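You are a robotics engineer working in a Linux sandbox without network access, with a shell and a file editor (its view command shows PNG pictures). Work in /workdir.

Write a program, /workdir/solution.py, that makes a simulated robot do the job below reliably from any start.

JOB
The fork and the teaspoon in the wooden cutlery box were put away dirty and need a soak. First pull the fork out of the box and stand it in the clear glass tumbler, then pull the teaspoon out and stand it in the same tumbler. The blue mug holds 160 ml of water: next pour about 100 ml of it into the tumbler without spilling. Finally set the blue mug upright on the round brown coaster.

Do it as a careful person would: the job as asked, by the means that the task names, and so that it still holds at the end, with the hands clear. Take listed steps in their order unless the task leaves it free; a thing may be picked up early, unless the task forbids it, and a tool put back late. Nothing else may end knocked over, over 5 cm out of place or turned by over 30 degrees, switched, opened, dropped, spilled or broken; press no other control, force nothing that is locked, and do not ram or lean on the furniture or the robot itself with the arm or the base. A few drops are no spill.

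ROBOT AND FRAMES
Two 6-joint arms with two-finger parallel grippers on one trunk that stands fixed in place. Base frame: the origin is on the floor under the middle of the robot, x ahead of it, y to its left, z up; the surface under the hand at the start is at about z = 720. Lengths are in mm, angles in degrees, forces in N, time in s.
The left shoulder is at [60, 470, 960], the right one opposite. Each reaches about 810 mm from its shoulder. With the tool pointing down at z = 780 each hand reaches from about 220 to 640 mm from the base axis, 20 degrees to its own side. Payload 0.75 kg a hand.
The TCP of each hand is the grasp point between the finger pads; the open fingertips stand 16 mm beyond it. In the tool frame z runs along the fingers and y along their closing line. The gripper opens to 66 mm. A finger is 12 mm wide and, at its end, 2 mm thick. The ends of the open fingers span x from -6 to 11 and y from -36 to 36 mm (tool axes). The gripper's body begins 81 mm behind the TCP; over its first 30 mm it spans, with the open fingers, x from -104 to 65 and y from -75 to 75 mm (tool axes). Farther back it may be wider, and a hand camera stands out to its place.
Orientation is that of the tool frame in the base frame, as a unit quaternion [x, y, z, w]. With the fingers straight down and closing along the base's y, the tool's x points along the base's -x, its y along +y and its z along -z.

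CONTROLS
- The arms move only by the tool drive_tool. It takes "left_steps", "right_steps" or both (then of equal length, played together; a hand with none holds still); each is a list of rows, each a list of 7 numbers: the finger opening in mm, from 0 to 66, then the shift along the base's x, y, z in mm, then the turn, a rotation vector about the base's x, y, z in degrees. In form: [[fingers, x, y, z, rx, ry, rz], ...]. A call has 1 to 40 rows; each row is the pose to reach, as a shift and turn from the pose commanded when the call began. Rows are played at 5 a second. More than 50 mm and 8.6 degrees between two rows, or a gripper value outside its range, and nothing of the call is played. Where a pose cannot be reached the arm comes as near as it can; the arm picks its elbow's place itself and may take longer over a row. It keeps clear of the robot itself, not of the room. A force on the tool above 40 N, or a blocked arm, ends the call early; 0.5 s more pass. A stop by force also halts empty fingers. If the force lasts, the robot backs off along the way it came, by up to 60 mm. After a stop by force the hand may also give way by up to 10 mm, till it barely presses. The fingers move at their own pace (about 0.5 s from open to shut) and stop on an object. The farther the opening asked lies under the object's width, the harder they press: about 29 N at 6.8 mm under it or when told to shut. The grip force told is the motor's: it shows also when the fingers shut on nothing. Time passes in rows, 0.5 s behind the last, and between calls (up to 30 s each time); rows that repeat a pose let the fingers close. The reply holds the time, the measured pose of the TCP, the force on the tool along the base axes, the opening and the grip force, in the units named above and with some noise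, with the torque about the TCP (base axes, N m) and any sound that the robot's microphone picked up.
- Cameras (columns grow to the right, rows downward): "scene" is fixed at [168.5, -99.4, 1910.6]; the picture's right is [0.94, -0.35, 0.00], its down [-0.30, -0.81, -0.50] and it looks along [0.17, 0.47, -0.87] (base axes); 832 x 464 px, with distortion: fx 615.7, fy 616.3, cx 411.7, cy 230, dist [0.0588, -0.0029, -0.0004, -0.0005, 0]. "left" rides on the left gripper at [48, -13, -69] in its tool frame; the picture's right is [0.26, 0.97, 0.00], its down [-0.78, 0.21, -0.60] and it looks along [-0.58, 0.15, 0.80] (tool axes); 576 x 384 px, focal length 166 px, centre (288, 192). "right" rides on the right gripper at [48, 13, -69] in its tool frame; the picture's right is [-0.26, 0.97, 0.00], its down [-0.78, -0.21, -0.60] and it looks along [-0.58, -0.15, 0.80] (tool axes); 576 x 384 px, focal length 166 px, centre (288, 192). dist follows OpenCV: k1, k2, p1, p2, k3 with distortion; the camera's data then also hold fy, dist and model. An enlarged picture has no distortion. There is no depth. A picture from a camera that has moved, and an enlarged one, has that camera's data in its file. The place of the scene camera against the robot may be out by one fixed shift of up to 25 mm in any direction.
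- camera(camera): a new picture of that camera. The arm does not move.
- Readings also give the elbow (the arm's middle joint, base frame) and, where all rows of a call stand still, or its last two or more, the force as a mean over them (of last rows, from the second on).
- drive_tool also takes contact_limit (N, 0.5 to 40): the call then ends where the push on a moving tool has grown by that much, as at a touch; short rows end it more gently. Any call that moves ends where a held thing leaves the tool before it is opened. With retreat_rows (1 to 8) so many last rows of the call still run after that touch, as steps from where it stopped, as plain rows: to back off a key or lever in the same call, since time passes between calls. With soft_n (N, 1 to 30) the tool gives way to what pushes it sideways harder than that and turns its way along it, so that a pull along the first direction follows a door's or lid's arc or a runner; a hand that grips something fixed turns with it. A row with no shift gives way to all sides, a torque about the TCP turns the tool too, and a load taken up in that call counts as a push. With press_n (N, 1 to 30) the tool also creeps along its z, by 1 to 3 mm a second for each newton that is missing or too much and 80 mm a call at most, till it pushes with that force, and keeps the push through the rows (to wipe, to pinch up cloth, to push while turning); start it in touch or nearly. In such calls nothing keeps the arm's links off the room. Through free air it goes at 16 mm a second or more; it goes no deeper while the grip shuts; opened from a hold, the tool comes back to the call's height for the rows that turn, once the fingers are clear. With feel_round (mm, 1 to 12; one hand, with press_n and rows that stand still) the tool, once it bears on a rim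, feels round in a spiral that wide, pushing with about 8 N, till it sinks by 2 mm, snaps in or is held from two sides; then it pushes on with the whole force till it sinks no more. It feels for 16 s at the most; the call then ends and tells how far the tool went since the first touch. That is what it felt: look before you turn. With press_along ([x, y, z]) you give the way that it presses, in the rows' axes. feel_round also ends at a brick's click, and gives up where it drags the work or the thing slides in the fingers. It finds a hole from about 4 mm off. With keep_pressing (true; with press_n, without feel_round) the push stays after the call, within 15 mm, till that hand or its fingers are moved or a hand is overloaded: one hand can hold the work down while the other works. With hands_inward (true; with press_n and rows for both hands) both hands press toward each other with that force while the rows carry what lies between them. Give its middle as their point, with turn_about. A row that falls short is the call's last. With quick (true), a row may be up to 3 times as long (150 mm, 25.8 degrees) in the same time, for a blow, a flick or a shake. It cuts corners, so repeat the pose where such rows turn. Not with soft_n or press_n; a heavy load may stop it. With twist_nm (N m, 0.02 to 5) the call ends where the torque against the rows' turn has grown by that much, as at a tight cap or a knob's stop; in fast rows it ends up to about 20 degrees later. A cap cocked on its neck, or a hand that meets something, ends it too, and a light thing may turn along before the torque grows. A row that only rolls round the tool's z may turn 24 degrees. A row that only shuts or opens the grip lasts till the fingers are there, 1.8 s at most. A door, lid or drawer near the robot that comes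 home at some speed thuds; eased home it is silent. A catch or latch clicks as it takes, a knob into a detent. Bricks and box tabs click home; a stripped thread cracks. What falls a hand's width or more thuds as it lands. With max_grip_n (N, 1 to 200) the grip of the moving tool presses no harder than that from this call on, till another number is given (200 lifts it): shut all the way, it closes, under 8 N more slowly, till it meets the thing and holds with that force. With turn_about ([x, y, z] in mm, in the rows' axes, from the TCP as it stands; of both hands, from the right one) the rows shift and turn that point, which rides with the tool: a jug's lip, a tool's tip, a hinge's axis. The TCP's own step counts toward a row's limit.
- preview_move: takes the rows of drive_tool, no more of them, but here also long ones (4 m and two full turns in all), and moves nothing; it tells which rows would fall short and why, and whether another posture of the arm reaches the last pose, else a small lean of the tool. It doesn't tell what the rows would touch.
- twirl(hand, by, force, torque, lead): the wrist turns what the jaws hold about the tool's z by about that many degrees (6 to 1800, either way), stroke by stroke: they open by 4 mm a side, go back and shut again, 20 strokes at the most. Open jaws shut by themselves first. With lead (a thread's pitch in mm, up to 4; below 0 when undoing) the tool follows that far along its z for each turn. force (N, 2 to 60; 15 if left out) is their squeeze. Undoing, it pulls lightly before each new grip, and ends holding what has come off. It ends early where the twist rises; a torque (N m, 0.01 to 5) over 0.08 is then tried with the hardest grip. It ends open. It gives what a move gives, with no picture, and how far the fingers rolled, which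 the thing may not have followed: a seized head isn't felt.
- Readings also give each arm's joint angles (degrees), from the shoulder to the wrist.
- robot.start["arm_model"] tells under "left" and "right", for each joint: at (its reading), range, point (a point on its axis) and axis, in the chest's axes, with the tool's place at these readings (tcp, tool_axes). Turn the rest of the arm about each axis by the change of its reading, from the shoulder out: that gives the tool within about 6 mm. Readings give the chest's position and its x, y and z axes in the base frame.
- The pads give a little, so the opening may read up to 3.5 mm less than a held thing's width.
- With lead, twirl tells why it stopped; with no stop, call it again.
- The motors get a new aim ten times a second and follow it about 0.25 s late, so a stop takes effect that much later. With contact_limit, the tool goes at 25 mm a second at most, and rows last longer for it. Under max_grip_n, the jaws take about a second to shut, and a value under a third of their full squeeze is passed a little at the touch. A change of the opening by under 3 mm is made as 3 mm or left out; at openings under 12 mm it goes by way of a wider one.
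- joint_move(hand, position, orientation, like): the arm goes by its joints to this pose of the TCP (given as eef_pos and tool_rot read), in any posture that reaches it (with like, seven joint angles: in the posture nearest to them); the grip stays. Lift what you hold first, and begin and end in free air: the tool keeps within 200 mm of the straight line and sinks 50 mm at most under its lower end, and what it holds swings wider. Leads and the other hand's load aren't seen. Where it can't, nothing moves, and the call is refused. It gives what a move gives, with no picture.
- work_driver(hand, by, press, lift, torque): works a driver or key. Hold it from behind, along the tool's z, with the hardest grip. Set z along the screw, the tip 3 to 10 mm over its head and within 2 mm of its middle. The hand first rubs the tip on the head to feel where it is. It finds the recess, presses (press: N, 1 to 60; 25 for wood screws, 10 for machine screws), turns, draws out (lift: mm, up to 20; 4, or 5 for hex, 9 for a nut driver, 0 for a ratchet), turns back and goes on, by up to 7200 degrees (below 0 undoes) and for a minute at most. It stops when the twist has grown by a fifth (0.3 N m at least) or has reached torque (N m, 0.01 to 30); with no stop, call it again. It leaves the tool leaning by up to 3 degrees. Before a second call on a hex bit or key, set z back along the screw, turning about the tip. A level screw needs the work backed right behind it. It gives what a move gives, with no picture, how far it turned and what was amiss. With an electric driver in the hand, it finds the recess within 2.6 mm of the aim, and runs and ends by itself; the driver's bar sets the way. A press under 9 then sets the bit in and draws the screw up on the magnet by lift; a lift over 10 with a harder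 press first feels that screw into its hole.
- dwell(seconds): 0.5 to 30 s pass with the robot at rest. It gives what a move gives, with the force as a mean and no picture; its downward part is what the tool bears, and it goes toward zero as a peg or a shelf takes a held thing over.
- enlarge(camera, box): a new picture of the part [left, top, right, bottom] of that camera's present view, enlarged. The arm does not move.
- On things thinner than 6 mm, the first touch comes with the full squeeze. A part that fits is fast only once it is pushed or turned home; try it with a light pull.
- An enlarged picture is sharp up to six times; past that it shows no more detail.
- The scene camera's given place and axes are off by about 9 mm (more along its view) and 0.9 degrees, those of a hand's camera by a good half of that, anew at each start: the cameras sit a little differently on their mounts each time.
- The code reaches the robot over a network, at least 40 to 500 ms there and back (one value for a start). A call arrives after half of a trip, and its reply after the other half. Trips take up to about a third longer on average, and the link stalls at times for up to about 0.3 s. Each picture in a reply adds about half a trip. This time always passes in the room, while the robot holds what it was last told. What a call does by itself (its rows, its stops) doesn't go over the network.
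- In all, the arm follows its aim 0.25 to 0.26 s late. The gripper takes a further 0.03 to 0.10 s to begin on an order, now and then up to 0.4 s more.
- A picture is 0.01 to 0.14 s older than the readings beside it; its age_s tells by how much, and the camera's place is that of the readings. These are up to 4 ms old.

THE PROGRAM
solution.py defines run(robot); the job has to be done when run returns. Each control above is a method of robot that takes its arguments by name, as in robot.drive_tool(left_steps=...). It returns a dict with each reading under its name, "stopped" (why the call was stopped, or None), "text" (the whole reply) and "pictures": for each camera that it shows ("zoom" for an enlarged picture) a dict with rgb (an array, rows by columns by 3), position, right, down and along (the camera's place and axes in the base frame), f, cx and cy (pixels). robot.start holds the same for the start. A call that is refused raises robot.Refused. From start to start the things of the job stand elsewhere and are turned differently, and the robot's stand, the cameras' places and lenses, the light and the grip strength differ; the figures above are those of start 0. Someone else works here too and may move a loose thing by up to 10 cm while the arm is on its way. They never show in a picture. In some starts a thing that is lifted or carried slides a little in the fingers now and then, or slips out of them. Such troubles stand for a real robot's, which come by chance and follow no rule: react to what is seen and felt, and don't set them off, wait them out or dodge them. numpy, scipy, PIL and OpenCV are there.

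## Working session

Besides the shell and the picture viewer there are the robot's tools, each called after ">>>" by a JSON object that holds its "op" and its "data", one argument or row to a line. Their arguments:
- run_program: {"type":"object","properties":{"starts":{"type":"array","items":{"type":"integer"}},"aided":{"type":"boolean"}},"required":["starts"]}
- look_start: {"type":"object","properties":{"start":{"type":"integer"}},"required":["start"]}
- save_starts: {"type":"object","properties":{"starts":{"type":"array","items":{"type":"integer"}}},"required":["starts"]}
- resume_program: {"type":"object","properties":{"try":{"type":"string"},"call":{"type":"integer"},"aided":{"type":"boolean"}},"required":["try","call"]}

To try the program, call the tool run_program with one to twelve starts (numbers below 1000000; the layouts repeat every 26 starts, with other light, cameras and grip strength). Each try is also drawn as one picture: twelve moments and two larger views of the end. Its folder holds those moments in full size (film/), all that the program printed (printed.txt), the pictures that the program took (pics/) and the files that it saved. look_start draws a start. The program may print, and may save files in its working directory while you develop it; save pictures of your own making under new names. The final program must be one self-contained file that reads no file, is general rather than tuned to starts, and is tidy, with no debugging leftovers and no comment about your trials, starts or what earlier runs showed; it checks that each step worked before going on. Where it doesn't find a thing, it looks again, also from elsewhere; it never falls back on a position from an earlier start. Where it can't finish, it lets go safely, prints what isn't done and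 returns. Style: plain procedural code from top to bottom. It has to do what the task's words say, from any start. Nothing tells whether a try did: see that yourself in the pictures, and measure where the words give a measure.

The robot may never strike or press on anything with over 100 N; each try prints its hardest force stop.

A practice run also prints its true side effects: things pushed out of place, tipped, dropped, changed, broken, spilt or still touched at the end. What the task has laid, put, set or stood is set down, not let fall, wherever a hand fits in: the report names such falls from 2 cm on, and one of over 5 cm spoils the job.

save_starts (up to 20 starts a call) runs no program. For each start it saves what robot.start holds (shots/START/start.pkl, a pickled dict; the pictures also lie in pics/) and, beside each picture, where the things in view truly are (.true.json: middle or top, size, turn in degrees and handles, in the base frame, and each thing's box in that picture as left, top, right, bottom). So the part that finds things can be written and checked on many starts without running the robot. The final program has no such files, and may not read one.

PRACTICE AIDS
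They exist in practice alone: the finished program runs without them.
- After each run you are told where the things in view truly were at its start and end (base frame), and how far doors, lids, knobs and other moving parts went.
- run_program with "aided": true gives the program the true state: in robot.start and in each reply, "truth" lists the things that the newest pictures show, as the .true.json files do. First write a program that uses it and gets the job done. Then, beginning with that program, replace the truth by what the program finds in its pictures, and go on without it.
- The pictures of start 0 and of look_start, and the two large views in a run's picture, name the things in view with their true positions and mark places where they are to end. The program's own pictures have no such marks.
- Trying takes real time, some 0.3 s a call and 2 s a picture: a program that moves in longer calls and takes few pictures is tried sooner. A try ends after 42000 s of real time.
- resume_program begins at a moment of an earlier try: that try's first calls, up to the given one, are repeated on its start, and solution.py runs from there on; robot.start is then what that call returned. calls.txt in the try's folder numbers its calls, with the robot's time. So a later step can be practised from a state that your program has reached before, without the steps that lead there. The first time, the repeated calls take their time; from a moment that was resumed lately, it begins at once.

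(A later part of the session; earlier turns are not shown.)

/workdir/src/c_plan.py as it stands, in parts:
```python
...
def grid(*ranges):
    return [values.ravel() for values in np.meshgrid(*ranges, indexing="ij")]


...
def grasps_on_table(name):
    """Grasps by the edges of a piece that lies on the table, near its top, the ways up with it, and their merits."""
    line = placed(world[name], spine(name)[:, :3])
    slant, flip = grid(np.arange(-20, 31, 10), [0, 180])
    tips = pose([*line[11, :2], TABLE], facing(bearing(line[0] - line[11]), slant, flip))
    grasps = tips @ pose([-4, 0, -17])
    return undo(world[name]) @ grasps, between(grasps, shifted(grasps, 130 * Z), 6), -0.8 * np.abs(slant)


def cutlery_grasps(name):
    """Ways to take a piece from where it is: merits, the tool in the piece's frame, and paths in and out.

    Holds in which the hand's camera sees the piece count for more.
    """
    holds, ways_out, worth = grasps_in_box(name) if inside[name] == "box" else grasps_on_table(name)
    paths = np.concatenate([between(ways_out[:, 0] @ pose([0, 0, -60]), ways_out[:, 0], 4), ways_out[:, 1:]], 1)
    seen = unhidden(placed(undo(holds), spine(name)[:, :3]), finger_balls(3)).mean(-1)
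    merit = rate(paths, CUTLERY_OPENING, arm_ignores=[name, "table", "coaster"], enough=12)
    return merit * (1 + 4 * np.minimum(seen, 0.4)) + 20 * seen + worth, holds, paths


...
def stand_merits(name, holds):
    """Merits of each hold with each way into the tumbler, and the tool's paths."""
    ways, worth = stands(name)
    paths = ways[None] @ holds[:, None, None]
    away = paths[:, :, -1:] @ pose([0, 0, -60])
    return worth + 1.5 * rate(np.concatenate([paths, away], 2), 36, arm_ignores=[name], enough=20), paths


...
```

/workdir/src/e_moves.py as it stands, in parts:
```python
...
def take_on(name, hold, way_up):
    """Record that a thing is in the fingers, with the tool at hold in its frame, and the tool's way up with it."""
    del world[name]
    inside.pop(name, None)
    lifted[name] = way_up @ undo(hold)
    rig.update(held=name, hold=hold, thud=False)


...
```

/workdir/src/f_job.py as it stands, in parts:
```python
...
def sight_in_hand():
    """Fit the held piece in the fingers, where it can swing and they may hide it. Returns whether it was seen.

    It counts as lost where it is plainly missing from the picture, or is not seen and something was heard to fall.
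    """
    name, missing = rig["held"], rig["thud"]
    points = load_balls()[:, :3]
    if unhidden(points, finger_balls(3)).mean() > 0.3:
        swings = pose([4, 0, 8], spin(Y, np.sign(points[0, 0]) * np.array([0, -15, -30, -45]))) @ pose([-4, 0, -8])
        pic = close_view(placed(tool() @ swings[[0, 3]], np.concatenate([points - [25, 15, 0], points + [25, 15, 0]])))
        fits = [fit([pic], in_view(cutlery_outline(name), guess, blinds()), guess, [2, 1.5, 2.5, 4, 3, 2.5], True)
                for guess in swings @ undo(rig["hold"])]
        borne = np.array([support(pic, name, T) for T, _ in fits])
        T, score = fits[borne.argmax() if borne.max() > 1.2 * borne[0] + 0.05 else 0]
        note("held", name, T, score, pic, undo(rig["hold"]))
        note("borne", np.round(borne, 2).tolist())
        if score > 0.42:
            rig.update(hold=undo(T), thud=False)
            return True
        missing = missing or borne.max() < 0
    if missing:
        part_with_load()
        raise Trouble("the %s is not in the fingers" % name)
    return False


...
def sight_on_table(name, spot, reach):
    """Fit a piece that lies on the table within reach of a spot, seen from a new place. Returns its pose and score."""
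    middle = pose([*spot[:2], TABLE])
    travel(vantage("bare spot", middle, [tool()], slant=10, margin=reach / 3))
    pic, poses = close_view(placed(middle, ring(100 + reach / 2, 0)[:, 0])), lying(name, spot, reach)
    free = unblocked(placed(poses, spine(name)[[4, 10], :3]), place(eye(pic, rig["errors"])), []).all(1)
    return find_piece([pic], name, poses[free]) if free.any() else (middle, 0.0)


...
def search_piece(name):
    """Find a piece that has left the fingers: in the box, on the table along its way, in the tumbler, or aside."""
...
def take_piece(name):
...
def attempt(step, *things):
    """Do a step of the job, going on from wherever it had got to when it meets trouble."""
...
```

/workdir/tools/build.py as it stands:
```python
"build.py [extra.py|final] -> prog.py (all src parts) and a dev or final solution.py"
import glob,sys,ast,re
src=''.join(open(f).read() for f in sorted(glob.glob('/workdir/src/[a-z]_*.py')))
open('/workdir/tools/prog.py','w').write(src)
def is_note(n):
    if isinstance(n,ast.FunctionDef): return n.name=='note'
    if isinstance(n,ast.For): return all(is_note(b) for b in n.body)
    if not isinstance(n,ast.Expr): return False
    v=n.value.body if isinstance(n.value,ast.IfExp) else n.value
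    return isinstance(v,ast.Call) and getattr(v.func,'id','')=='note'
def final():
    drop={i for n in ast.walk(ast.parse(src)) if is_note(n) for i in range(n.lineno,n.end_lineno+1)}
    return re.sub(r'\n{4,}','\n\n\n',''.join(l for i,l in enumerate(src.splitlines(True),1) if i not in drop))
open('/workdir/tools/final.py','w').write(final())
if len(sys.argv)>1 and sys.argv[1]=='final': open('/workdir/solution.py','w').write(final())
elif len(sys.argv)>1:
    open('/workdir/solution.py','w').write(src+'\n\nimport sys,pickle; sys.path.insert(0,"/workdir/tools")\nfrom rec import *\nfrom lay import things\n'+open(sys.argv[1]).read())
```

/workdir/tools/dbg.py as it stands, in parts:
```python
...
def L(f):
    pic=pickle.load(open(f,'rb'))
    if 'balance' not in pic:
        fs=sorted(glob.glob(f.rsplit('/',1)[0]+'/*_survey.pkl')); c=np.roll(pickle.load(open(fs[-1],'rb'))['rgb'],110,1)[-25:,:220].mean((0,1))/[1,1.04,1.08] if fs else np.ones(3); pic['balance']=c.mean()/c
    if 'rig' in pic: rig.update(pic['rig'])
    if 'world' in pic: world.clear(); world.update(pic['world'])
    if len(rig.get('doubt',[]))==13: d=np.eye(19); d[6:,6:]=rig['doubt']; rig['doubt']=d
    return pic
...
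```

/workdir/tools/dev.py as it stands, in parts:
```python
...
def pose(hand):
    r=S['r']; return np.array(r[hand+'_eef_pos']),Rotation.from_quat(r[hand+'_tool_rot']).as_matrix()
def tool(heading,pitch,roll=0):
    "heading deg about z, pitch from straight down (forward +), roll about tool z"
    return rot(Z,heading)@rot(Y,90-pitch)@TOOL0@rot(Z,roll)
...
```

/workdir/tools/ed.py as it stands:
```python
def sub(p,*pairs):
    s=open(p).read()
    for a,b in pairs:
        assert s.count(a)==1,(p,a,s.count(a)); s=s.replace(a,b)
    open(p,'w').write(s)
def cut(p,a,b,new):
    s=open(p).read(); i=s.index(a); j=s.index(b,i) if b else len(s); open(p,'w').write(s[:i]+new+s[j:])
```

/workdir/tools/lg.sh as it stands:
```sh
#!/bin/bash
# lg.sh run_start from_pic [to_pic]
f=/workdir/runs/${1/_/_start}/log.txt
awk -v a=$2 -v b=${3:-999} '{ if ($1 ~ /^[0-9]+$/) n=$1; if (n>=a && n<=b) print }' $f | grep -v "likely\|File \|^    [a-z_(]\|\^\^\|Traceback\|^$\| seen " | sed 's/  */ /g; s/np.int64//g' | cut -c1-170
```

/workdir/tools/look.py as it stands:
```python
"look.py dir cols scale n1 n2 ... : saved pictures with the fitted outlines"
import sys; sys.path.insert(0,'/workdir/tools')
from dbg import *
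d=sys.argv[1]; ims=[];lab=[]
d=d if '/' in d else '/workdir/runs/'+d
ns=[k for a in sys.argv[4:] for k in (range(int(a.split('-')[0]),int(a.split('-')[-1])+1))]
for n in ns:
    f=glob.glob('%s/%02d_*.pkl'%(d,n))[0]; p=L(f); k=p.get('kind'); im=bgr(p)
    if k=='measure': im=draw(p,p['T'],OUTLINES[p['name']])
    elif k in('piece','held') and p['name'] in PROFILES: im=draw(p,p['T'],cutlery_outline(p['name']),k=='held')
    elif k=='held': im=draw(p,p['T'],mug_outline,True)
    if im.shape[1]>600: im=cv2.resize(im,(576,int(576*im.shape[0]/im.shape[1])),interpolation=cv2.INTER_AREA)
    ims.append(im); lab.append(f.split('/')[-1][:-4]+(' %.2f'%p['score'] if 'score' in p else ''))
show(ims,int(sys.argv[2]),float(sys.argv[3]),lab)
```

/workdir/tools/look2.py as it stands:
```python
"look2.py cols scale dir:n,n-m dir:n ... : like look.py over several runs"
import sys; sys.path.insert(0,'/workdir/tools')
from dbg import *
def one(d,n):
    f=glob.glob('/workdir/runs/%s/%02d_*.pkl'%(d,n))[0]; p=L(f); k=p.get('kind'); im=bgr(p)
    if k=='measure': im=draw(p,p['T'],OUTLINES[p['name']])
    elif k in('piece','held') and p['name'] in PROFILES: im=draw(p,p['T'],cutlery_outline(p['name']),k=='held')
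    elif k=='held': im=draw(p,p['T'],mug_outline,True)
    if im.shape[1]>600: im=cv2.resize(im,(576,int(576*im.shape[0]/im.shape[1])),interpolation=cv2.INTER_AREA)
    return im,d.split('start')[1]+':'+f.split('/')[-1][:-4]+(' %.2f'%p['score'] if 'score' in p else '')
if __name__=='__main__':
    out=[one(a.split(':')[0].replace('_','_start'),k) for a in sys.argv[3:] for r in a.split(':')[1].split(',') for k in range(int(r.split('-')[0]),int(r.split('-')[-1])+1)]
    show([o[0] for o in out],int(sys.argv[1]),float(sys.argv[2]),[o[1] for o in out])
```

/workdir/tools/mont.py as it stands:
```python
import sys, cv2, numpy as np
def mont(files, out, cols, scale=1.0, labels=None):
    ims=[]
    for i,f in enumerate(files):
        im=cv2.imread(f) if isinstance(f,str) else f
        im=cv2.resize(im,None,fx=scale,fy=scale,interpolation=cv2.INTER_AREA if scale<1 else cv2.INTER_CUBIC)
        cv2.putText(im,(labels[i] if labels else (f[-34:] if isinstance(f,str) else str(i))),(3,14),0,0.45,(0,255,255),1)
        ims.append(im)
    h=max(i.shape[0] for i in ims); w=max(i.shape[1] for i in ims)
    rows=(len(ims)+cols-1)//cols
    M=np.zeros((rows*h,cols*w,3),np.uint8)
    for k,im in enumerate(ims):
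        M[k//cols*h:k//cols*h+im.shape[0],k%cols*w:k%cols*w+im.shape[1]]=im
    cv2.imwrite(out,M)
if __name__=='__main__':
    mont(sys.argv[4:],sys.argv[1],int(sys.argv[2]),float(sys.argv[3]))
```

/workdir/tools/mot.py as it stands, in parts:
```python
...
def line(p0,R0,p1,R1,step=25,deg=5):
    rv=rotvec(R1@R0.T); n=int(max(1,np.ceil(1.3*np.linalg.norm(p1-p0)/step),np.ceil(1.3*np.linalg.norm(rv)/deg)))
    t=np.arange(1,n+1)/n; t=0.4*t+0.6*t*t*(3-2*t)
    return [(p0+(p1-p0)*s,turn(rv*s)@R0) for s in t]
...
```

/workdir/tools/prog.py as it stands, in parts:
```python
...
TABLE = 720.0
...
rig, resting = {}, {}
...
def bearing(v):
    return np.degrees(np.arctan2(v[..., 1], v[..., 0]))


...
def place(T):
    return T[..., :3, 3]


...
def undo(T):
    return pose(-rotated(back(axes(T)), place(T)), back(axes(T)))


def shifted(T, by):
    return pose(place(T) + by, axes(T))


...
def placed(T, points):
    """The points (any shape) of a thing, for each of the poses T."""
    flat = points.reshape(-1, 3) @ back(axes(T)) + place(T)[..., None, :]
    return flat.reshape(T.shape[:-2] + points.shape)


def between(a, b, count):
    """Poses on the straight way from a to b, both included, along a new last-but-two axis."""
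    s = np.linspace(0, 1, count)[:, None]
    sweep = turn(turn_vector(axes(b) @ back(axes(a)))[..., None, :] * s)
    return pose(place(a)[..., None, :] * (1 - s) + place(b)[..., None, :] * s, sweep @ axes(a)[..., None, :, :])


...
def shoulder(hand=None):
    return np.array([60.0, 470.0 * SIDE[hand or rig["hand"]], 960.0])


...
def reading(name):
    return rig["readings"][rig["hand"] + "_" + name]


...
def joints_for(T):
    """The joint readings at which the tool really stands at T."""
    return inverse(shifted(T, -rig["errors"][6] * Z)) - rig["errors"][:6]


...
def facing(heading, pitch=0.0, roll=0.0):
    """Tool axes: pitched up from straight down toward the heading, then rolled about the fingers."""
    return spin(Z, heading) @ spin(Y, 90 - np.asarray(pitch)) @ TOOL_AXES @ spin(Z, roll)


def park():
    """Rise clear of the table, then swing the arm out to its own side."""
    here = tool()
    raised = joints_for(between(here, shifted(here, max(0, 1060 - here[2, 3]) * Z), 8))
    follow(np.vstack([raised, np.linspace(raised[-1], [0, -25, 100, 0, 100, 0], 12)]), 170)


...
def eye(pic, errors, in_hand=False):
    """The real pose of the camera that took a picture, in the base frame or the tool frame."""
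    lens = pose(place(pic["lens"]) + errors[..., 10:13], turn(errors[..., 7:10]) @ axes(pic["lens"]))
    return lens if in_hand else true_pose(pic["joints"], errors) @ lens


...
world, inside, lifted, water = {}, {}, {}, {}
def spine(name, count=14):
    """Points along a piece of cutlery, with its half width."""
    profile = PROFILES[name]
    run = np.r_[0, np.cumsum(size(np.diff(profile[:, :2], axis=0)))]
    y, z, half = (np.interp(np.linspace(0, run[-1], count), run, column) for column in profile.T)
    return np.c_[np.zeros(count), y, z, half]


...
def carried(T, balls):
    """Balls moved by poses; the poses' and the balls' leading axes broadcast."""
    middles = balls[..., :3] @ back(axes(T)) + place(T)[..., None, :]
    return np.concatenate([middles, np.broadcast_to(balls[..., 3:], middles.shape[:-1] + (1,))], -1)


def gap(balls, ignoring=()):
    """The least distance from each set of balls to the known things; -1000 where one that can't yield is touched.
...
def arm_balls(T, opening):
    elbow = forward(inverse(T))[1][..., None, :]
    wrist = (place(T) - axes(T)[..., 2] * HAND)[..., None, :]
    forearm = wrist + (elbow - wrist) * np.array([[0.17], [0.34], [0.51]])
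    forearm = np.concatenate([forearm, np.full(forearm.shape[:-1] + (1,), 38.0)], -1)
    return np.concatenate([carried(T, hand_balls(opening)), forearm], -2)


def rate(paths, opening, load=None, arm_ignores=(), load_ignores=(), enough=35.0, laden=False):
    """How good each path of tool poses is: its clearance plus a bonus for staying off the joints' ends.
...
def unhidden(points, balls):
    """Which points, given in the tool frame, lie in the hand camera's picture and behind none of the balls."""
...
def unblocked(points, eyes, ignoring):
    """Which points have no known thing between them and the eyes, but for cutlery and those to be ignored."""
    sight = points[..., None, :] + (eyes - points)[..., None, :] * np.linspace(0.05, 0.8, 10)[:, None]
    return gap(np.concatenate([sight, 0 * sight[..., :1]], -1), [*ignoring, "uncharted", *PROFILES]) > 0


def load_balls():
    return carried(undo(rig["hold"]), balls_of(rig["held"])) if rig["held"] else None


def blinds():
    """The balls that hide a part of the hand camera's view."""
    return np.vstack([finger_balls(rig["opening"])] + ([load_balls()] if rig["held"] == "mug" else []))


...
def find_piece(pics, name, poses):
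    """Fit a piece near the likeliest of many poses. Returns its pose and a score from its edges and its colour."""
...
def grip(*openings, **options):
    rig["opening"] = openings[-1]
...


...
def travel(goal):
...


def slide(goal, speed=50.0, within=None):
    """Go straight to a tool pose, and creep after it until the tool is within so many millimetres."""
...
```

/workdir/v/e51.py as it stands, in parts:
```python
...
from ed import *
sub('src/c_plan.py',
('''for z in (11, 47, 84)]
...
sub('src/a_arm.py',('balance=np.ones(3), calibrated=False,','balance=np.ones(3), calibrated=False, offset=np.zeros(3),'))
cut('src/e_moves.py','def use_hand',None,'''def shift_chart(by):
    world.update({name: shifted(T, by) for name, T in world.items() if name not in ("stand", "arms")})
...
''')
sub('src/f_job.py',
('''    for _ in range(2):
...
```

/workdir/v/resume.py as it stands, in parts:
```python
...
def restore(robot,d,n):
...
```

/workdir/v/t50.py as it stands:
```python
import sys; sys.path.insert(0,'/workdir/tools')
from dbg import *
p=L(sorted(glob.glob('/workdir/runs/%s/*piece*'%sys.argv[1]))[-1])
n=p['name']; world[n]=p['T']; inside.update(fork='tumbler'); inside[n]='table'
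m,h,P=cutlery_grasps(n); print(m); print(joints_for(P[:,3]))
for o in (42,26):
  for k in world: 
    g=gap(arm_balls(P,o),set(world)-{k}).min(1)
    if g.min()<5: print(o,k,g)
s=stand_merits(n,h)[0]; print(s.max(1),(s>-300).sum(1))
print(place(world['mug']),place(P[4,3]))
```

View /workdir/v/a.png

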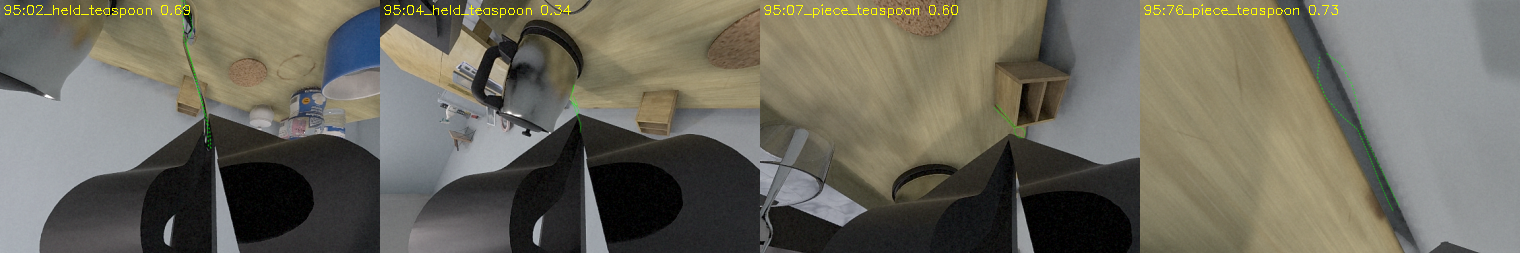

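```bash
cd /workdir && python3 - <<'E'
import sys; sys.path.insert(0,'tools')
from ed import *
sub('src/f_job.py',
('''    free = unblocked(placed(poses, spine(name)[[4, 10], :3]), place(eye(pic, rig["errors"])), []).all(1)
    return find_piece([pic], name, poses[free]) if free.any() else (middle, 0.0)
''','''    points = placed(poses, spine(name)[[3, 11], :3])
    on_top = np.abs(placed(undo(world["wall"]), points)[..., 0] + 190) < 225
    free = unblocked(points, place(eye(pic, rig["errors"])), []) & unhidden(placed(undo(tool()), points), blinds())
    poses = poses[(on_top & free).all(1)]
    return find_piece([pic], name, poses) if len(poses) else (middle, 0.0)
'''))
E
cat > v/exp22.py <<'E'
exec(open('/workdir/v/dev.py').read())
import glob,os
exec(open('/workdir/v/resume.py').read())
CFG=eval(open('/workdir/v/cfg.txt').read())
SNAP=CFG.get('snap')
def lay(x,y,turn_by):
    name=rig['held']; best=None
    for p in (0,10,20,30):
        T=pose([x,y,900],facing(bearing(np.array([x,y,0])-shoulder()),p,turn_by))
        T=shifted(T,(TABLE+14-min(carried(T,load_balls())[:,2].min(),T[2,3]-20))*Z)
        if rate(T[None,None],20,load_balls())[0]>0: break
    travel(shifted(T,120*Z)); slide(T,60)
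    grip(34); slide(shifted(T,220*Z),90); grip(0)
def _run(robot):
    restore(robot,CFG['dir'],CFG['pic']); name=rig['held']
    inside.update({'teaspoon':'box'} if name=='fork' else {'fork':'tumbler'})
    for i,spot in enumerate(CFG['spots']):
        lay(*spot)
        if i==len(CFG['spots'])-1: break
        try: sight_in_hand()
        except Trouble as e: print(e)
        def again():
            if name not in inside: search_piece(name)
            take_piece(name)
        attempt(again)
    attempt(stand_piece,name)
    print(inside)
    park()
E
echo "dict(dir='039_start98',pic=30,spots=[(400,-330,40),(380,-280,-70)],snap=True)" > v/cfg.txt; python3 tools/lay.py | grep "^20 \|^17 "; grep -m1 "held teaspoon" runs/039_start98/log.txt;  grep -m1 "held fork" runs/039_start98/log.txt; python3 tools/build.py v/exp22.py
```

```text
17 fork(586,-173) tumb(234,-227) mug(301,47,-177) coas(459,-63) kett(350,-432,-152) coff(448,126) whit(301,260,-91) wate(481,265)
20 fork(589,-177) tumb(414,-244) mug(271,-7,-74) coas(447,-37) kett(349,-439,-152) coff(454,124) whit(308,260,-92) suga(598,79) wate(489,263)
 30 c102 t197 held teaspoon 0.66 [5.5 0.5 2.8] moved [-0.9 -0.2 -1.3] [-3.   3.5  0.8] 
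 18 c61 t119 held fork 0.60 [5.9 0.1 4.7] moved [ 0.1 -0.6 -2.5] [-2.6  0.5 -0.4] 
```

```bash
cd /workdir && echo "dict(dir='039_start98',pic=30,spots=[(290,-170,0),(480,-360,10)],snap=True)" > v/cfg.txt
```

```text
(no output)
```

>>> {"op": "resume_program", "data": {
  "try": "039_start98",
  "call": 102
}}

```text
start 98: the program ran to its end; ended at 348 s after 63 calls; force stops 0; side effects: none; picture: runs/045_start98/film.png
truly, at the start (base frame, mm): fork middle [589.0, -177.0, 804.0], turned 88.0 degrees; tumbler middle [414.0, -244.0, 766.0], turned 5.0 degrees; teaspoon middle [636.0, -192.0, 784.0], turned -94.0 degrees; mug middle [277.0, -26.0, 767.0], turned -74.0 degrees; coaster middle [447.0, -37.0, 723.0], turned -140.0 degrees; lid middle [454.0, 124.0, 873.0], turned -82.0 degrees; coffee jar middle [454.0, 124.0, 801.0], turned -82.0 degrees; kettle lid middle [349.0, -439.0, 935.0], turned to -0.0 degrees (shut 0.0, open 82.0); lid middle [489.0, 263.0, 930.0], turned -92.0 degrees; sugar bowl lid middle [598.0, 79.0, 796.0], turned -72.0 degrees; water bottle middle [489.0, 263.0, 826.0], turned -92.0 degrees; mug middle [308.0, 242.0, 767.0], turned -92.0 degrees; sugar bowl middle [598.0, 79.0, 752.0], turned -72.0 degrees; kettle middle [326.0, -450.0, 835.0], turned -152.0 degrees; lid middle [613.0, 239.0, 827.0], turned -87.0 degrees; cutlery box middle [612.0, -202.0, 767.0], turned -92.0 degrees
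truly, at the end (base frame, mm): fork middle [385.0, -241.0, 809.0], turned 168.0 degrees; tumbler middle [414.0, -244.0, 766.0], turned 5.0 degrees; teaspoon middle [294.0, -141.0, 727.0], turned -117.0 degrees; mug middle [277.0, -26.0, 767.0], turned -74.0 degrees; coaster middle [447.0, -37.0, 723.0], turned -140.0 degrees; kettle lid middle [349.0, -439.0, 935.0], turned to -0.0 degrees (shut 0.0, open 82.0); lid middle [454.0, 124.0, 873.0], turned -82.0 degrees; lid middle [489.0, 263.0, 930.0], turned -92.0 degrees; kettle middle [326.0, -450.0, 835.0], turned -152.0 degrees; coffee jar middle [454.0, 124.0, 801.0], turned -82.0 degrees; cutlery box middle [611.0, -201.0, 767.0], turned -93.0 degrees; kettle base middle [352.0, -436.0, 730.0], turned -92.0 degrees; sugar bowl lid middle [598.0, 79.0, 796.0], turned -72.0 degrees; sugar bowl middle [598.0, 79.0, 752.0], turned -72.0 degrees; mug middle [308.0, 242.0, 767.0], turned -92.0 degrees; water bottle middle [489.0, 263.0, 826.0], turned -92.0 degrees
truly, parts that move: kettle lid turns from 0 (shut) to 82 (open) degrees: -0 at the start, -0 to -0 on the way, -0 at the end
the teaspoon is not in the fingers
Trying again: the teaspoon cannot be reached.
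Trying again: the teaspoon cannot be reached.
Trying again: the teaspoon cannot be reached.
Trying again: the teaspoon cannot be reached.
Trying again: the teaspoon cannot be reached.
FAILED Trouble('the teaspoon cannot be reached')
```

```bash
cd /workdir && bash tools/lg.sh 045_98 1 26 | cut -c1-70 | grep -v measure | head -20;  python3 v/t50.py 045_start98; python3 tools/look2.py 4 0.66 045_98:4-6,15-19
```

```text
 1 c7 t216 held teaspoon 0.16 [ 7.5 -4.3 1. ] moved [-3.6 -4.7 0.7] [ 
 2 c7 t216 borne [-0.25, -0.47, -0.31, -0.18]
 3 c12 t224 piece teaspoon 0.08 [ 651.9 -153.8 835.7] moved [19.8 -1.3
 4 c15 t233 piece teaspoon 0.39 [566.6 -95. 720.8] moved [0. 0. 0.] [0
 5 c19 t248 piece teaspoon 0.60 [616.8 -91.6 724.9] moved [0. 0. 0.] [
 6 c22 t257 piece teaspoon 0.32 [571.8 -80.5 723.6] moved [0. 0. 0.] [
 9 c32 t273 piece teaspoon 0.31 [ 420.7 -183.6 842.5] moved [ 5. -0.6 
 10 c32 t273 piece teaspoon 0.33 [ 415.7 -181. 842.9] moved [0. 0. 0.]
 13 c42 t291 piece teaspoon 0.43 [ 353.8 -237.9 836.9] moved [0. 0. 0.
 14 c42 t291 piece teaspoon 0.32 [ 352.1 -239.3 836.6] moved [ 1.6 -0.
 15 c45 t297 piece teaspoon 0.40 [561.9 130.6 721.1] moved [0. 0. 0.] 
 16 c48 t306 piece teaspoon 0.78 [316.2 -81. 723.4] moved [0. 0. 0.] [
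 17 c51 t315 piece teaspoon 0.37 [ 640.2 -393.7 724.6] moved [0. 0. 0.
 18 c54 t326 piece teaspoon 0.52 [ 401.8 -521.6 721.1] moved [0. 0. 0.
 19 c57 t336 piece teaspoon 0.80 [312.4 -83.2 723. ] moved [0. 0. 0.] 
 20 c58 t338 retry the teaspoon cannot be reached
 20 c59 t340 retry the teaspoon cannot be reached
 20 c60 t342 retry the teaspoon cannot be reached
 20 c61 t344 retry the teaspoon cannot be reached
 20 c62 t346 retry the teaspoon cannot be reached
[-1584.6 -2437.4 -1576.6 -2429.4 -1568.6 -2421.4 -1576.6 -2429.4 -1584.6 -2607.4 -1592.6 -2614. ]
[[ 55.   34.1 114.3  14.7  10.6 158. ]
 [ 55.2  34.4 112.6  12.9  11.9 -20. ]
 [ 55.9  36.3 105.7   2.3  26.4 170.9]
 [ 56.   37.1 103.7   2.1  27.7  -8.7]
 [ 56.6  40.4  95.8  -0.9  42.1 174.4]
 [ 56.8  41.4  93.5  -0.9  43.3  -5.5]
 [ 57.2  45.9  84.7  -2.5  57.6 175.9]
 [ 57.4  47.2  82.2  -2.4  58.8  -4. ]
 [ 57.8  52.9  72.1  -3.4  73.2 176.6]
 [ 57.9  54.5  69.2  -3.4  74.4  -3.4]
 [ 58.2  61.5  57.3  -4.2  89.3 176.8]
 [ 58.3  63.7  53.6  -4.2  90.8  -3.2]]
42 table [-1000. -1000. -1000. -1000. -1000. -1000. -1000. -1000. -1000. -1000. -1000. -1000.]
42 mug [    1.1     1.1 -1000.  -1000.  -1000.  -1000.  -1000.  -1000.  -1000.  -1000.  -1000.  -1000. ]
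26 table [-1000. -1000. -1000. -1000. -1000. -1000. -1000. -1000. -1000. -1000. -1000. -1000.]
26 mug [    2.5     2.5 -1000.  -1000.  -1000.  -1000.  -1000.  -1000.  -1000.  -1000.  -1000.  -1000. ]
26 teaspoon [5.  5.  5.  5.  5.  5.  5.  5.  5.  5.  5.1 5.1]
[-66.6 -66.6  48.4  57.2  78.2  85.3  90.1  90.1  90.1  91.   91.   91. ] [ 3  3 16 13 24 20 28 25 38 38 43 45]
[263.7  -4.6 726. ] [306.  -96.9 737. ]
```

View /workdir/v/a.png

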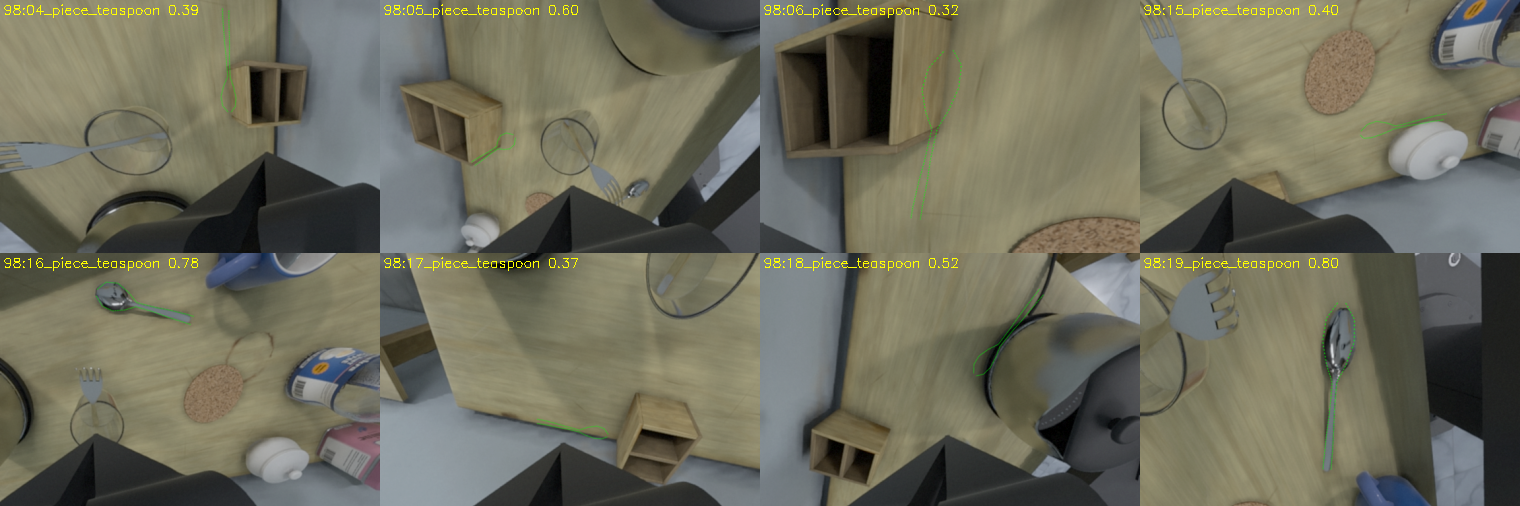

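```bash
cd /workdir && python3 - <<'E'
import sys; sys.path.insert(0,'tools')
from ed import *
cut('src/c_plan.py','    slant, flip = grid(np.arange(-20, 31, 10)','def cutlery_grasps','''    slant, flip, point = grid(np.arange(-20, 31, 10), [0, 180], [9, 10, 11, 12])
    tips = pose(line[point] * [1, 1, 0] + TABLE * Z, facing(bearing(line[0] - line[-1]), slant, flip))
    grasps = tips @ pose([-4, 0, -17])
    worth = -0.8 * np.abs(slant) - 8 * np.abs(point - 11)
    return undo(world[name]) @ grasps, between(grasps, shifted(grasps, 130 * Z), 6), worth


''')
E
python3 tools/build.py v/exp22.py; python3 - <<'E'
import sys; sys.path.insert(0,'/workdir/tools')
from dbg import *
p=L(sorted(glob.glob('/workdir/runs/045_start98/*piece*'))[-1])
n=p['name']; world[n]=p['T']; inside.update(fork='tumbler'); inside[n]='table'
m,h,P=cutlery_grasps(n); s=stand_merits(n,h)[0].max(1); print([(i,m[i].round(),s[i].round()) for i in np.where(m>-300)[0]])
E
echo "dict(dir='039_start95',pic=18,spots=[(470,-230,0),(430,-260,50)],snap=True)" > v/cfg.txt
```

```text
[(np.int64(12), np.float64(38.0), np.float64(34.0)), (np.int64(13), np.float64(15.0), np.float64(43.0)), (np.int64(20), np.float64(14.0), np.float64(44.0))]
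```

>>> {"op": "resume_program", "data": {
  "try": "039_start95",
  "call": 64
}}

```text
start 95: the program ran to its end; ended at 367 s after 123 calls; force stops 0; side effects: none; picture: runs/046_start95/film.png
truly, at the start (base frame, mm): fork middle [587.0, -173.0, 804.0], turned 89.0 degrees; tumbler middle [234.0, -227.0, 766.0], turned 61.0 degrees; teaspoon middle [633.0, -188.0, 784.0], turned -93.0 degrees; mug middle [283.0, 47.0, 767.0], turned -177.0 degrees; coaster middle [459.0, -63.0, 723.0], turned 52.0 degrees; kettle lid middle [350.0, -432.0, 935.0], turned to -0.0 degrees (shut 0.0, open 82.0); lid middle [448.0, 126.0, 873.0], turned -81.0 degrees; kettle middle [326.0, -444.0, 835.0], turned -151.0 degrees; lid middle [481.0, 265.0, 930.0], turned -91.0 degrees; coffee jar middle [448.0, 126.0, 801.0], turned -81.0 degrees; kettle base middle [352.0, -430.0, 730.0], turned -91.0 degrees; mug middle [301.0, 242.0, 767.0], turned -91.0 degrees; water bottle middle [481.0, 265.0, 826.0], turned -91.0 degrees; cutlery box middle [609.0, -198.0, 767.0], turned -91.0 degrees; sugar bowl lid middle [592.0, 83.0, 796.0], turned -71.0 degrees
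truly, at the end (base frame, mm): fork middle [247.0, -255.0, 808.0], turned -65.0 degrees; tumbler middle [234.0, -226.0, 766.0], turned 61.0 degrees; teaspoon middle [633.0, -188.0, 784.0], turned -93.0 degrees; mug middle [283.0, 47.0, 767.0], turned -177.0 degrees; coaster middle [459.0, -63.0, 723.0], turned 52.0 degrees; kettle lid middle [350.0, -432.0, 935.0], turned to -0.0 degrees (shut 0.0, open 82.0); kettle middle [326.0, -444.0, 835.0], turned -151.0 degrees; lid middle [481.0, 265.0, 930.0], turned -91.0 degrees; kettle base middle [352.0, -430.0, 730.0], turned -91.0 degrees; water bottle middle [481.0, 265.0, 826.0], turned -91.0 degrees; mug middle [301.0, 242.0, 767.0], turned -91.0 degrees
truly, parts that move: kettle lid turns from 0 (shut) to 82 (open) degrees: -0 at the start, -0 to -0 on the way, -0 at the end; kettle switch turns from 0 (shut) to 14 (open) degrees: -0 at the start, -0 to -0 on the way, -0 at the end
the fork is not in the fingers
Trying again: the fork does not stand in the tumbler.
{'teaspoon': 'box', 'fork': 'tumbler'}
```

```bash
cd /workdir && bash tools/lg.sh 046_95 1 | cut -c1-100 | grep -v "measure\|snap\|plan\|slid"; python3 tools/look2.py 4 0.66 046_95:$(ls runs/046_start95 | grep "pressed\|held\|down" | cut -d_ -f1 | tr '\n' ',' | sed 's/,$//')
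```

```text
 1 c7 t130 held fork 0.28 [4.1 0.9 1.7] moved [-1.1 1.1 0.5] [-10.7 -33.8 5.2] 
 2 c7 t130 borne [-0.15, -0.23, -0.08, -0.13]
 3 c12 t136 piece fork 0.20 [ 603.4 -133.9 867.3] moved [13.2 -7.1 4.1] [-4.3 -6.2 3.9] 
 4 c15 t141 piece fork 0.82 [ 427. -179.1 725.7] moved [0. 0. 0.] [0. 0. 0.] 
 5 c18 t151 piece fork 0.62 [ 421.6 -190.6 728.5] moved [0. 0. 0.] [0. 0. 0.] 
 6 c21 t162 piece fork 0.79 [ 425.8 -177.5 730.4] moved [0. 0. 0.] [0. 0. 0.] 
 7 c25 t173 piece fork 0.76 [ 425.8 -177.1 733.2] moved [ 0.2 2.5 -1.4] [0.2 0.3 1. ] 
 8 c29 t183 pressed [5.9 4.6 4. ] [ 1. 3. 10.]
 10 c33 t185 pressed [4.4 5.6 3.9] [-1. 2. 11.]
 10 c34 t189 lifted 22.4 27.9 [ -6.5 -4.1 -14.9]
 11 c43 t215 stand fork [ 65.5 18.8 115.2 -26. 89.3 152.7]
 15 c62 t243 piece fork 0.40 [ 237.4 -310. 875.9] moved [0. 0. 0.] [0. 0. 0.] 
 16 c62 t243 piece fork 0.35 [ 225.1 -310.3 874.2] moved [-12.1 -2.3 1. ] [ 1.6 -9.6 -2.7] 
 19 c72 t260 piece fork 0.46 [ 252. -315. 878.7] moved [0. 0. 0.] [0. 0. 0.] 
 20 c72 t260 piece fork 0.21 [ 261.7 -316.9 876.4] moved [-9.4 2.1 -3.2] [-1.3 -5.4 2.3] 
 21 c72 t260 retry the fork does not stand in the tumbler
 22 c77 t268 piece fork 0.27 [ 588.6 -122.1 866.6] moved [0.6 2. 2.4] [-0.1 -0.3 37.1] 
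 23 c80 t274 piece fork 0.83 [ 440.2 -236.6 729.6] moved [0. 0. 0.] [0. 0. 0.] 
 24 c83 t285 piece fork 0.74 [ 439.9 -235.9 731.6] moved [0. 0. 0.] [0. 0. 0.] 
 25 c86 t296 piece fork 0.79 [ 442.4 -239.4 728.2] moved [0. 0. 0.] [0. 0. 0.] 
 26 c90 t304 piece fork 0.71 [ 441.6 -237.8 731.8] moved [ 1.1 2.3 -3.1] [ 0.9 -0. 0.1] 
 27 c95 t316 pressed [-1.9 -0.4 2.4] [-14. -10. 11.]
 29 c99 t320 pressed [-1.6 0.5 2.3] [-14. -9. 11.]
 29 c100 t323 lifted 21.6 28.1 [ 2. -0.2 -2.6]
 30 c104 t334 stand fork [ 70.4 23.9 114.8 -32.4 93.8 157.2]
 34 c122 t361 piece fork 0.68 [ 264. -301.5 875.5] moved [-1.1 0.1 -1.2] [-0.9 0.8 0.1] 
 35 c122 t361 piece fork 0.80 [ 265. -302.8 875.5] moved [0. 0. 0.] [0. 0. 0.] 
cpu 33
```

View /workdir/v/a.png

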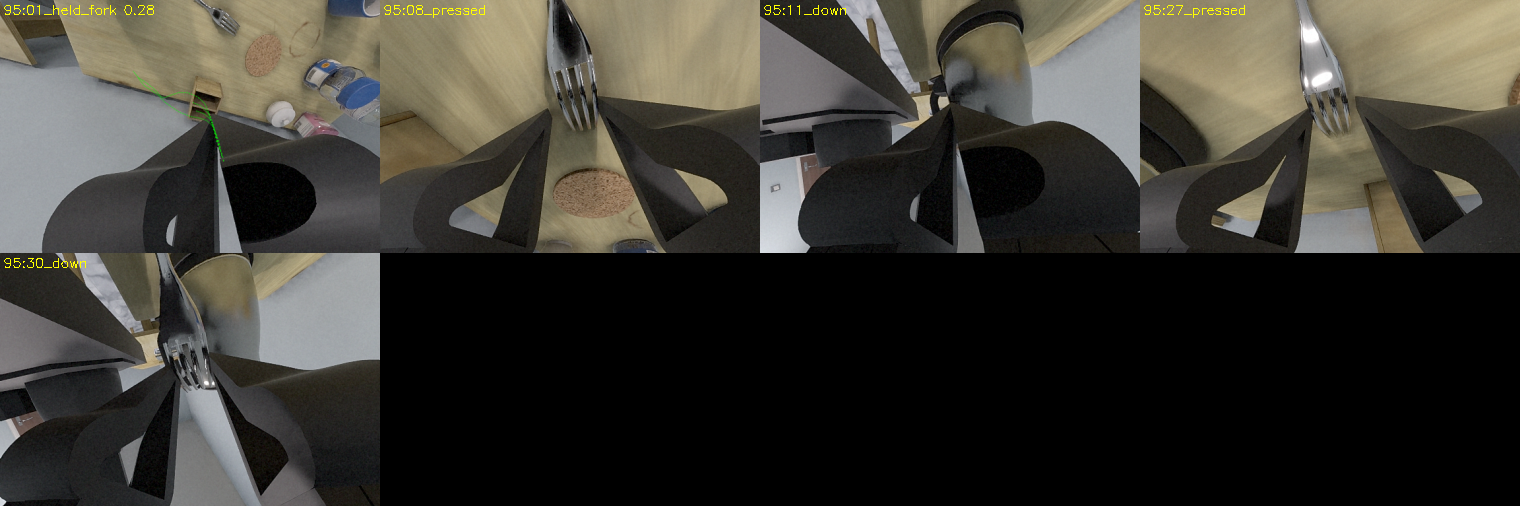

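```bash
cd /workdir && python3 - <<'E'
import sys; sys.path.insert(0,'tools')
from ed import *
sub('src/e_moves.py',('    rig.update(held=name, hold=hold, thud=False)','    rig.update(held=name, hold=hold, thud=False, width=reading("grip_width"))'))
sub('src/f_job.py',
('''    It counts as lost where it is plainly missing from the picture, or is not seen and something was heard to fall.
''','''    One that is not seen counts as lost if the picture plainly lacks it, something was heard to fall, or the fingers
    have closed up.
'''),
('rig["held"], rig["thud"]\n','rig["held"], rig["thud"] or (rig["width"] > 1 and reading("grip_width") < 0.2)\n'))
E
python3 tools/build.py v/exp22.py; echo "dict(dir='039_start98',pic=30,spots=[(510,-150,0),(480,-360,10)],snap=True)" > v/cfg.txt
```

```text
(no output)
```

>>> {"op": "resume_program", "data": {
  "try": "039_start98",
  "call": 102
}}

```text
start 98: the program ran to its end; ended at 213 s after 5 calls; force stops 0; side effects: none; picture: runs/047_start98/film.png
truly, at the start (base frame, mm): fork middle [589.0, -177.0, 804.0], turned 88.0 degrees; tumbler middle [414.0, -244.0, 766.0], turned 5.0 degrees; teaspoon middle [636.0, -192.0, 784.0], turned -94.0 degrees; mug middle [277.0, -26.0, 767.0], turned -74.0 degrees; coaster middle [447.0, -37.0, 723.0], turned -140.0 degrees; lid middle [454.0, 124.0, 873.0], turned -82.0 degrees; coffee jar middle [454.0, 124.0, 801.0], turned -82.0 degrees; kettle lid middle [349.0, -439.0, 935.0], turned to -0.0 degrees (shut 0.0, open 82.0); lid middle [489.0, 263.0, 930.0], turned -92.0 degrees; sugar bowl lid middle [598.0, 79.0, 796.0], turned -72.0 degrees; water bottle middle [489.0, 263.0, 826.0], turned -92.0 degrees; mug middle [308.0, 242.0, 767.0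], turned -92.0 degrees; sugar bowl middle [598.0, 79.0, 752.0], turned -72.0 degrees; kettle middle [326.0, -450.0, 835.0], turned -152.0 degrees; lid middle [613.0, 239.0, 827.0], turned -87.0 degrees; cutlery box middle [612.0, -202.0, 767.0], turned -92.0 degrees
truly, at the end (base frame, mm): fork middle [385.0, -241.0, 809.0], turned 168.0 degrees; tumbler middle [414.0, -244.0, 766.0], turned 5.0 degrees; teaspoon middle [517.0, -134.0, 727.0], turned -146.0 degrees; mug middle [277.0, -26.0, 767.0], turned -74.0 degrees; coaster middle [447.0, -37.0, 723.0], turned -140.0 degrees; cutlery box middle [611.0, -201.0, 767.0], turned -93.0 degrees; lid middle [454.0, 124.0, 873.0], turned -82.0 degrees; lid middle [489.0, 263.0, 930.0], turned -92.0 degrees; kettle lid middle [349.0, -439.0, 935.0], turned to -0.0 degrees (shut 0.0, open 82.0); sugar bowl lid middle [598.0, 79.0, 796.0], turned -72.0 degrees; coffee jar middle [454.0, 124.0, 801.0], turned -82.0 degrees; sugar bowl middle [598.0, 79.0, 752.0], turned -72.0 degrees; mug middle [308.0, 242.0, 767.0], turned -92.0 degrees; water bottle middle [489.0, 263.0, 826.0], turned -92.0 degrees; kettle middle [326.0, -450.0, 835.0], turned -152.0 degrees
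truly, parts that move: kettle lid turns from 0 (shut) to 82 (open) degrees: -0 at the start, -0 to -0 on the way, -0 at the end
FAILED KeyError('width')
```

```bash
cd /workdir && sed -i "s/restore(robot,CFG\['dir'\],CFG\['pic'\]); name=rig\['held'\]/restore(robot,CFG['dir'],CFG['pic']); name=rig['held']; rig['width']=0/" v/exp22.py && python3 tools/build.py v/exp22.py
```

```text
(no output)
```

>>> {"op": "resume_program", "data": {
  "try": "039_start98",
  "call": 102
}}

```text
start 98: the program ran to its end; ended at 268 s after 28 calls; force stops 0; side effects: none; picture: runs/048_start98/film.png
truly, at the start (base frame, mm): fork middle [589.0, -177.0, 804.0], turned 88.0 degrees; tumbler middle [414.0, -244.0, 766.0], turned 5.0 degrees; teaspoon middle [636.0, -192.0, 784.0], turned -94.0 degrees; mug middle [277.0, -26.0, 767.0], turned -74.0 degrees; coaster middle [447.0, -37.0, 723.0], turned -140.0 degrees; lid middle [454.0, 124.0, 873.0], turned -82.0 degrees; coffee jar middle [454.0, 124.0, 801.0], turned -82.0 degrees; kettle lid middle [349.0, -439.0, 935.0], turned to -0.0 degrees (shut 0.0, open 82.0); lid middle [489.0, 263.0, 930.0], turned -92.0 degrees; sugar bowl lid middle [598.0, 79.0, 796.0], turned -72.0 degrees; water bottle middle [489.0, 263.0, 826.0], turned -92.0 degrees; mug middle [308.0, 242.0, 767.0], turned -92.0 degrees; sugar bowl middle [598.0, 79.0, 752.0], turned -72.0 degrees; kettle middle [326.0, -450.0, 835.0], turned -152.0 degrees; lid middle [613.0, 239.0, 827.0], turned -87.0 degrees; cutlery box middle [612.0, -202.0, 767.0], turned -92.0 degrees
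truly, at the end (base frame, mm): fork middle [385.0, -241.0, 809.0], turned 168.0 degrees; tumbler middle [414.0, -244.0, 766.0], turned 5.0 degrees; teaspoon middle [514.0, -134.0, 727.0], turned -144.0 degrees; mug middle [277.0, -26.0, 767.0], turned -74.0 degrees; coaster middle [447.0, -37.0, 723.0], turned -140.0 degrees; cutlery box middle [611.0, -201.0, 767.0], turned -93.0 degrees; kettle lid middle [349.0, -439.0, 935.0], turned to -0.0 degrees (shut 0.0, open 82.0); lid middle [454.0, 124.0, 873.0], turned -82.0 degrees; sugar bowl lid middle [598.0, 79.0, 796.0], turned -72.0 degrees; lid middle [489.0, 263.0, 930.0], turned -92.0 degrees; kettle middle [326.0, -450.0, 835.0], turned -152.0 degrees; sugar bowl middle [598.0, 79.0, 752.0], turned -72.0 degrees; coffee jar middle [454.0, 124.0, 801.0], turned -82.0 degrees; kettle base middle [352.0, -436.0, 730.0], turned -92.0 degrees; mug middle [308.0, 242.0, 767.0], turned -92.0 degrees; water bottle middle [489.0, 263.0, 826.0], turned -92.0 degrees
truly, parts that move: kettle lid turns from 0 (shut) to 82 (open) degrees: -0 at the start, -0 to -0 on the way, -0 at the end
the teaspoon is not in the fingers
Trying again: the teaspoon cannot be reached.
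Trying again: the teaspoon cannot be reached.
Trying again: the teaspoon cannot be reached.
Trying again: the teaspoon cannot be reached.
Trying again: the teaspoon cannot be reached.
FAILED Trouble('the teaspoon cannot be reached')
```

```bash
cd /workdir && python3 - <<'E'
import sys; sys.path.insert(0,'/workdir/tools')
from dbg import *
p=L(sorted(glob.glob('/workdir/runs/048_start98/*piece*'))[-1]); print(p['score'],place(p['T']))
n=p['name']; world[n]=p['T']; inside.update(fork='tumbler'); inside[n]='table'
m,h,P=cutlery_grasps(n); s=stand_merits(n,h)[0].max(1)
sl,fl,pt=grid(np.arange(-20, 31, 10), [0, 180], [9, 10, 11, 12])
for i in range(0,24): print(sl[i],fl[i],pt[i],joints_for(P[i,3]).round(),s[i].round(),[(k,gap(arm_balls(P[i],42),set(world)-{k}).min().round()) for k in world if k not in('table','teaspoon') and gap(arm_balls(P[i],42),set(world)-{k}).min()<5])
E
```

```text
0.7673595 [555.7 -96.5 720.2]
-20 0 9 [  38.   51.   76.   -4.   31. -171.] -1455.0 [('box', np.float32(2.0)), ('tumbler', np.float32(-1000.0))]
-20 0 10 [  38.   53.   72.   -4.   33. -171.] -91.0 [('box', np.float32(-1000.0)), ('tumbler', np.float32(-1000.0))]
-20 0 11 [  38.   55.   68.   -3.   35. -171.] 25.0 [('box', np.float32(-1000.0))]
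-20 0 12 [  38.   57.   63.   -3.   38. -172.] 37.0 [('box', np.float32(-1000.0))]
-20 180 9 [38. 52. 73. -4. 33.  9.] -1455.0 [('box', np.float32(2.0))]
-20 180 10 [38. 54. 69. -3. 35.  9.] 11.0 [('box', np.float32(-1000.0))]
-20 180 11 [38. 56. 65. -3. 37.  8.] 15.0 [('box', np.float32(-1000.0))]
-20 180 12 [37. 59. 60. -3. 40.  8.] 17.0 [('box', np.float32(-1000.0))]
-10 0 9 [  38.   57.   62.   -2.   49. -173.] 33.0 [('box', np.float32(-1000.0))]
-10 0 10 [  37.   59.   57.   -2.   52. -173.] 51.0 [('box', np.float32(-1000.0))]
-10 0 11 [  37.   62.   51.   -2.   55. -173.] 66.0 [('box', np.float32(-1000.0))]
-10 0 12 [  37.   65.   45.   -2.   58. -173.] 74.0 [('box', np.float32(-1000.0))]
-10 180 9 [37. 58. 59. -2. 51.  7.] 33.0 [('box', np.float32(-1000.0))]
-10 180 10 [37. 61. 53. -2. 54.  7.] 51.0 [('box', np.float32(-1000.0))]
-10 180 11 [37. 64. 47. -2. 57.  7.] 63.0 [('box', np.float32(-1000.0))]
-10 180 12 [37. 68. 39. -2. 61.  7.] 68.0 [('box', np.float32(-1000.0))]
0 0 9 [  37.   66.   42.   -1.   70. -173.] 37.0 [('box', np.float32(-1000.0))]
0 0 10 [  37.   71.   33.   -1.   75. -173.] 69.0 [('box', np.float32(-1000.0))]
0 0 11 [  37.   81.   12.   -1.   86. -174.] 84.0 [('box', np.float32(-1000.0))]
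0 0 12 [  37.   81.   12.   -1.   86. -174.] 84.0 [('box', np.float32(-1000.0))]
0 180 9 [37. 69. 36. -1. 73.  7.] 37.0 [('box', np.float32(-1000.0))]
0 180 10 [37. 76. 22. -1. 80.  6.] 77.0 [('box', np.float32(-1000.0))]
0 180 11 [37. 81. 12. -1. 86.  6.] 84.0 [('box', np.float32(-1000.0))]
0 180 12 [37. 81. 12. -1. 86.  6.] 91.0 [('box', np.float32(-1000.0))]
```

```bash
cd /workdir && echo "dict(dir='039_start98',pic=30,spots=[(275,-215,0),(340,-130,-50)],snap=True)" > v/cfg.txt
```

```text
(no output)
```

>>> {"op": "resume_program", "data": {
  "try": "039_start98",
  "call": 102
}}

```text
start 98: the program ran to its end; ended at 938 s after 306 calls; force stops 0; side effects: none; picture: runs/049_start98/film.png
truly, at the start (base frame, mm): fork middle [589.0, -177.0, 804.0], turned 88.0 degrees; tumbler middle [414.0, -244.0, 766.0], turned 5.0 degrees; teaspoon middle [636.0, -192.0, 784.0], turned -94.0 degrees; mug middle [277.0, -26.0, 767.0], turned -74.0 degrees; coaster middle [447.0, -37.0, 723.0], turned -140.0 degrees; lid middle [454.0, 124.0, 873.0], turned -82.0 degrees; coffee jar middle [454.0, 124.0, 801.0], turned -82.0 degrees; kettle lid middle [349.0, -439.0, 935.0], turned to -0.0 degrees (shut 0.0, open 82.0); lid middle [489.0, 263.0, 930.0], turned -92.0 degrees; sugar bowl lid middle [598.0, 79.0, 796.0], turned -72.0 degrees; water bottle middle [489.0, 263.0, 826.0], turned -92.0 degrees; mug middle [308.0, 242.0, 767.0], turned -92.0 degrees; sugar bowl middle [598.0, 79.0, 752.0], turned -72.0 degrees; kettle middle [326.0, -450.0, 835.0], turned -152.0 degrees; lid middle [613.0, 239.0, 827.0], turned -87.0 degrees; cutlery box middle [612.0, -202.0, 767.0], turned -92.0 degrees
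truly, at the end (base frame, mm): fork middle [385.0, -240.0, 809.0], turned 168.0 degrees; tumbler middle [414.0, -244.0, 766.0], turned 5.0 degrees; teaspoon middle [264.0, -213.0, 727.0], turned -138.0 degrees; mug middle [277.0, -26.0, 767.0], turned -74.0 degrees; coaster middle [447.0, -37.0, 723.0], turned -140.0 degrees; lid middle [454.0, 124.0, 873.0], turned -82.0 degrees; coffee jar middle [454.0, 124.0, 801.0], turned -82.0 degrees; cutlery box middle [611.0, -201.0, 767.0], turned -93.0 degrees; sugar bowl lid middle [598.0, 79.0, 796.0], turned -72.0 degrees; sugar bowl middle [598.0, 79.0, 752.0], turned -72.0 degrees; lid middle [489.0, 263.0, 930.0], turned -92.0 degrees; kettle lid middle [349.0, -439.0, 935.0], turned to -0.0 degrees (shut 0.0, open 82.0); water bottle middle [489.0, 263.0, 826.0], turned -92.0 degrees; lid middle [613.0, 239.0, 827.0], turned -87.0 degrees; kettle middle [326.0, -450.0, 835.0], turned -152.0 degrees; tea tin middle [613.0, 239.0, 776.0], turned -87.0 degrees
truly, parts that move: kettle lid turns from 0 (shut) to 82 (open) degrees: -0 at the start, -0 to -0 on the way, -0 at the end
Trying again: the teaspoon was not found.
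Trying again: the teaspoon was not found.
Trying again: the teaspoon was not found.
Trying again: the teaspoon was not found.
Trying again: the teaspoon was not found.
FAILED Trouble('the teaspoon was not found')
```

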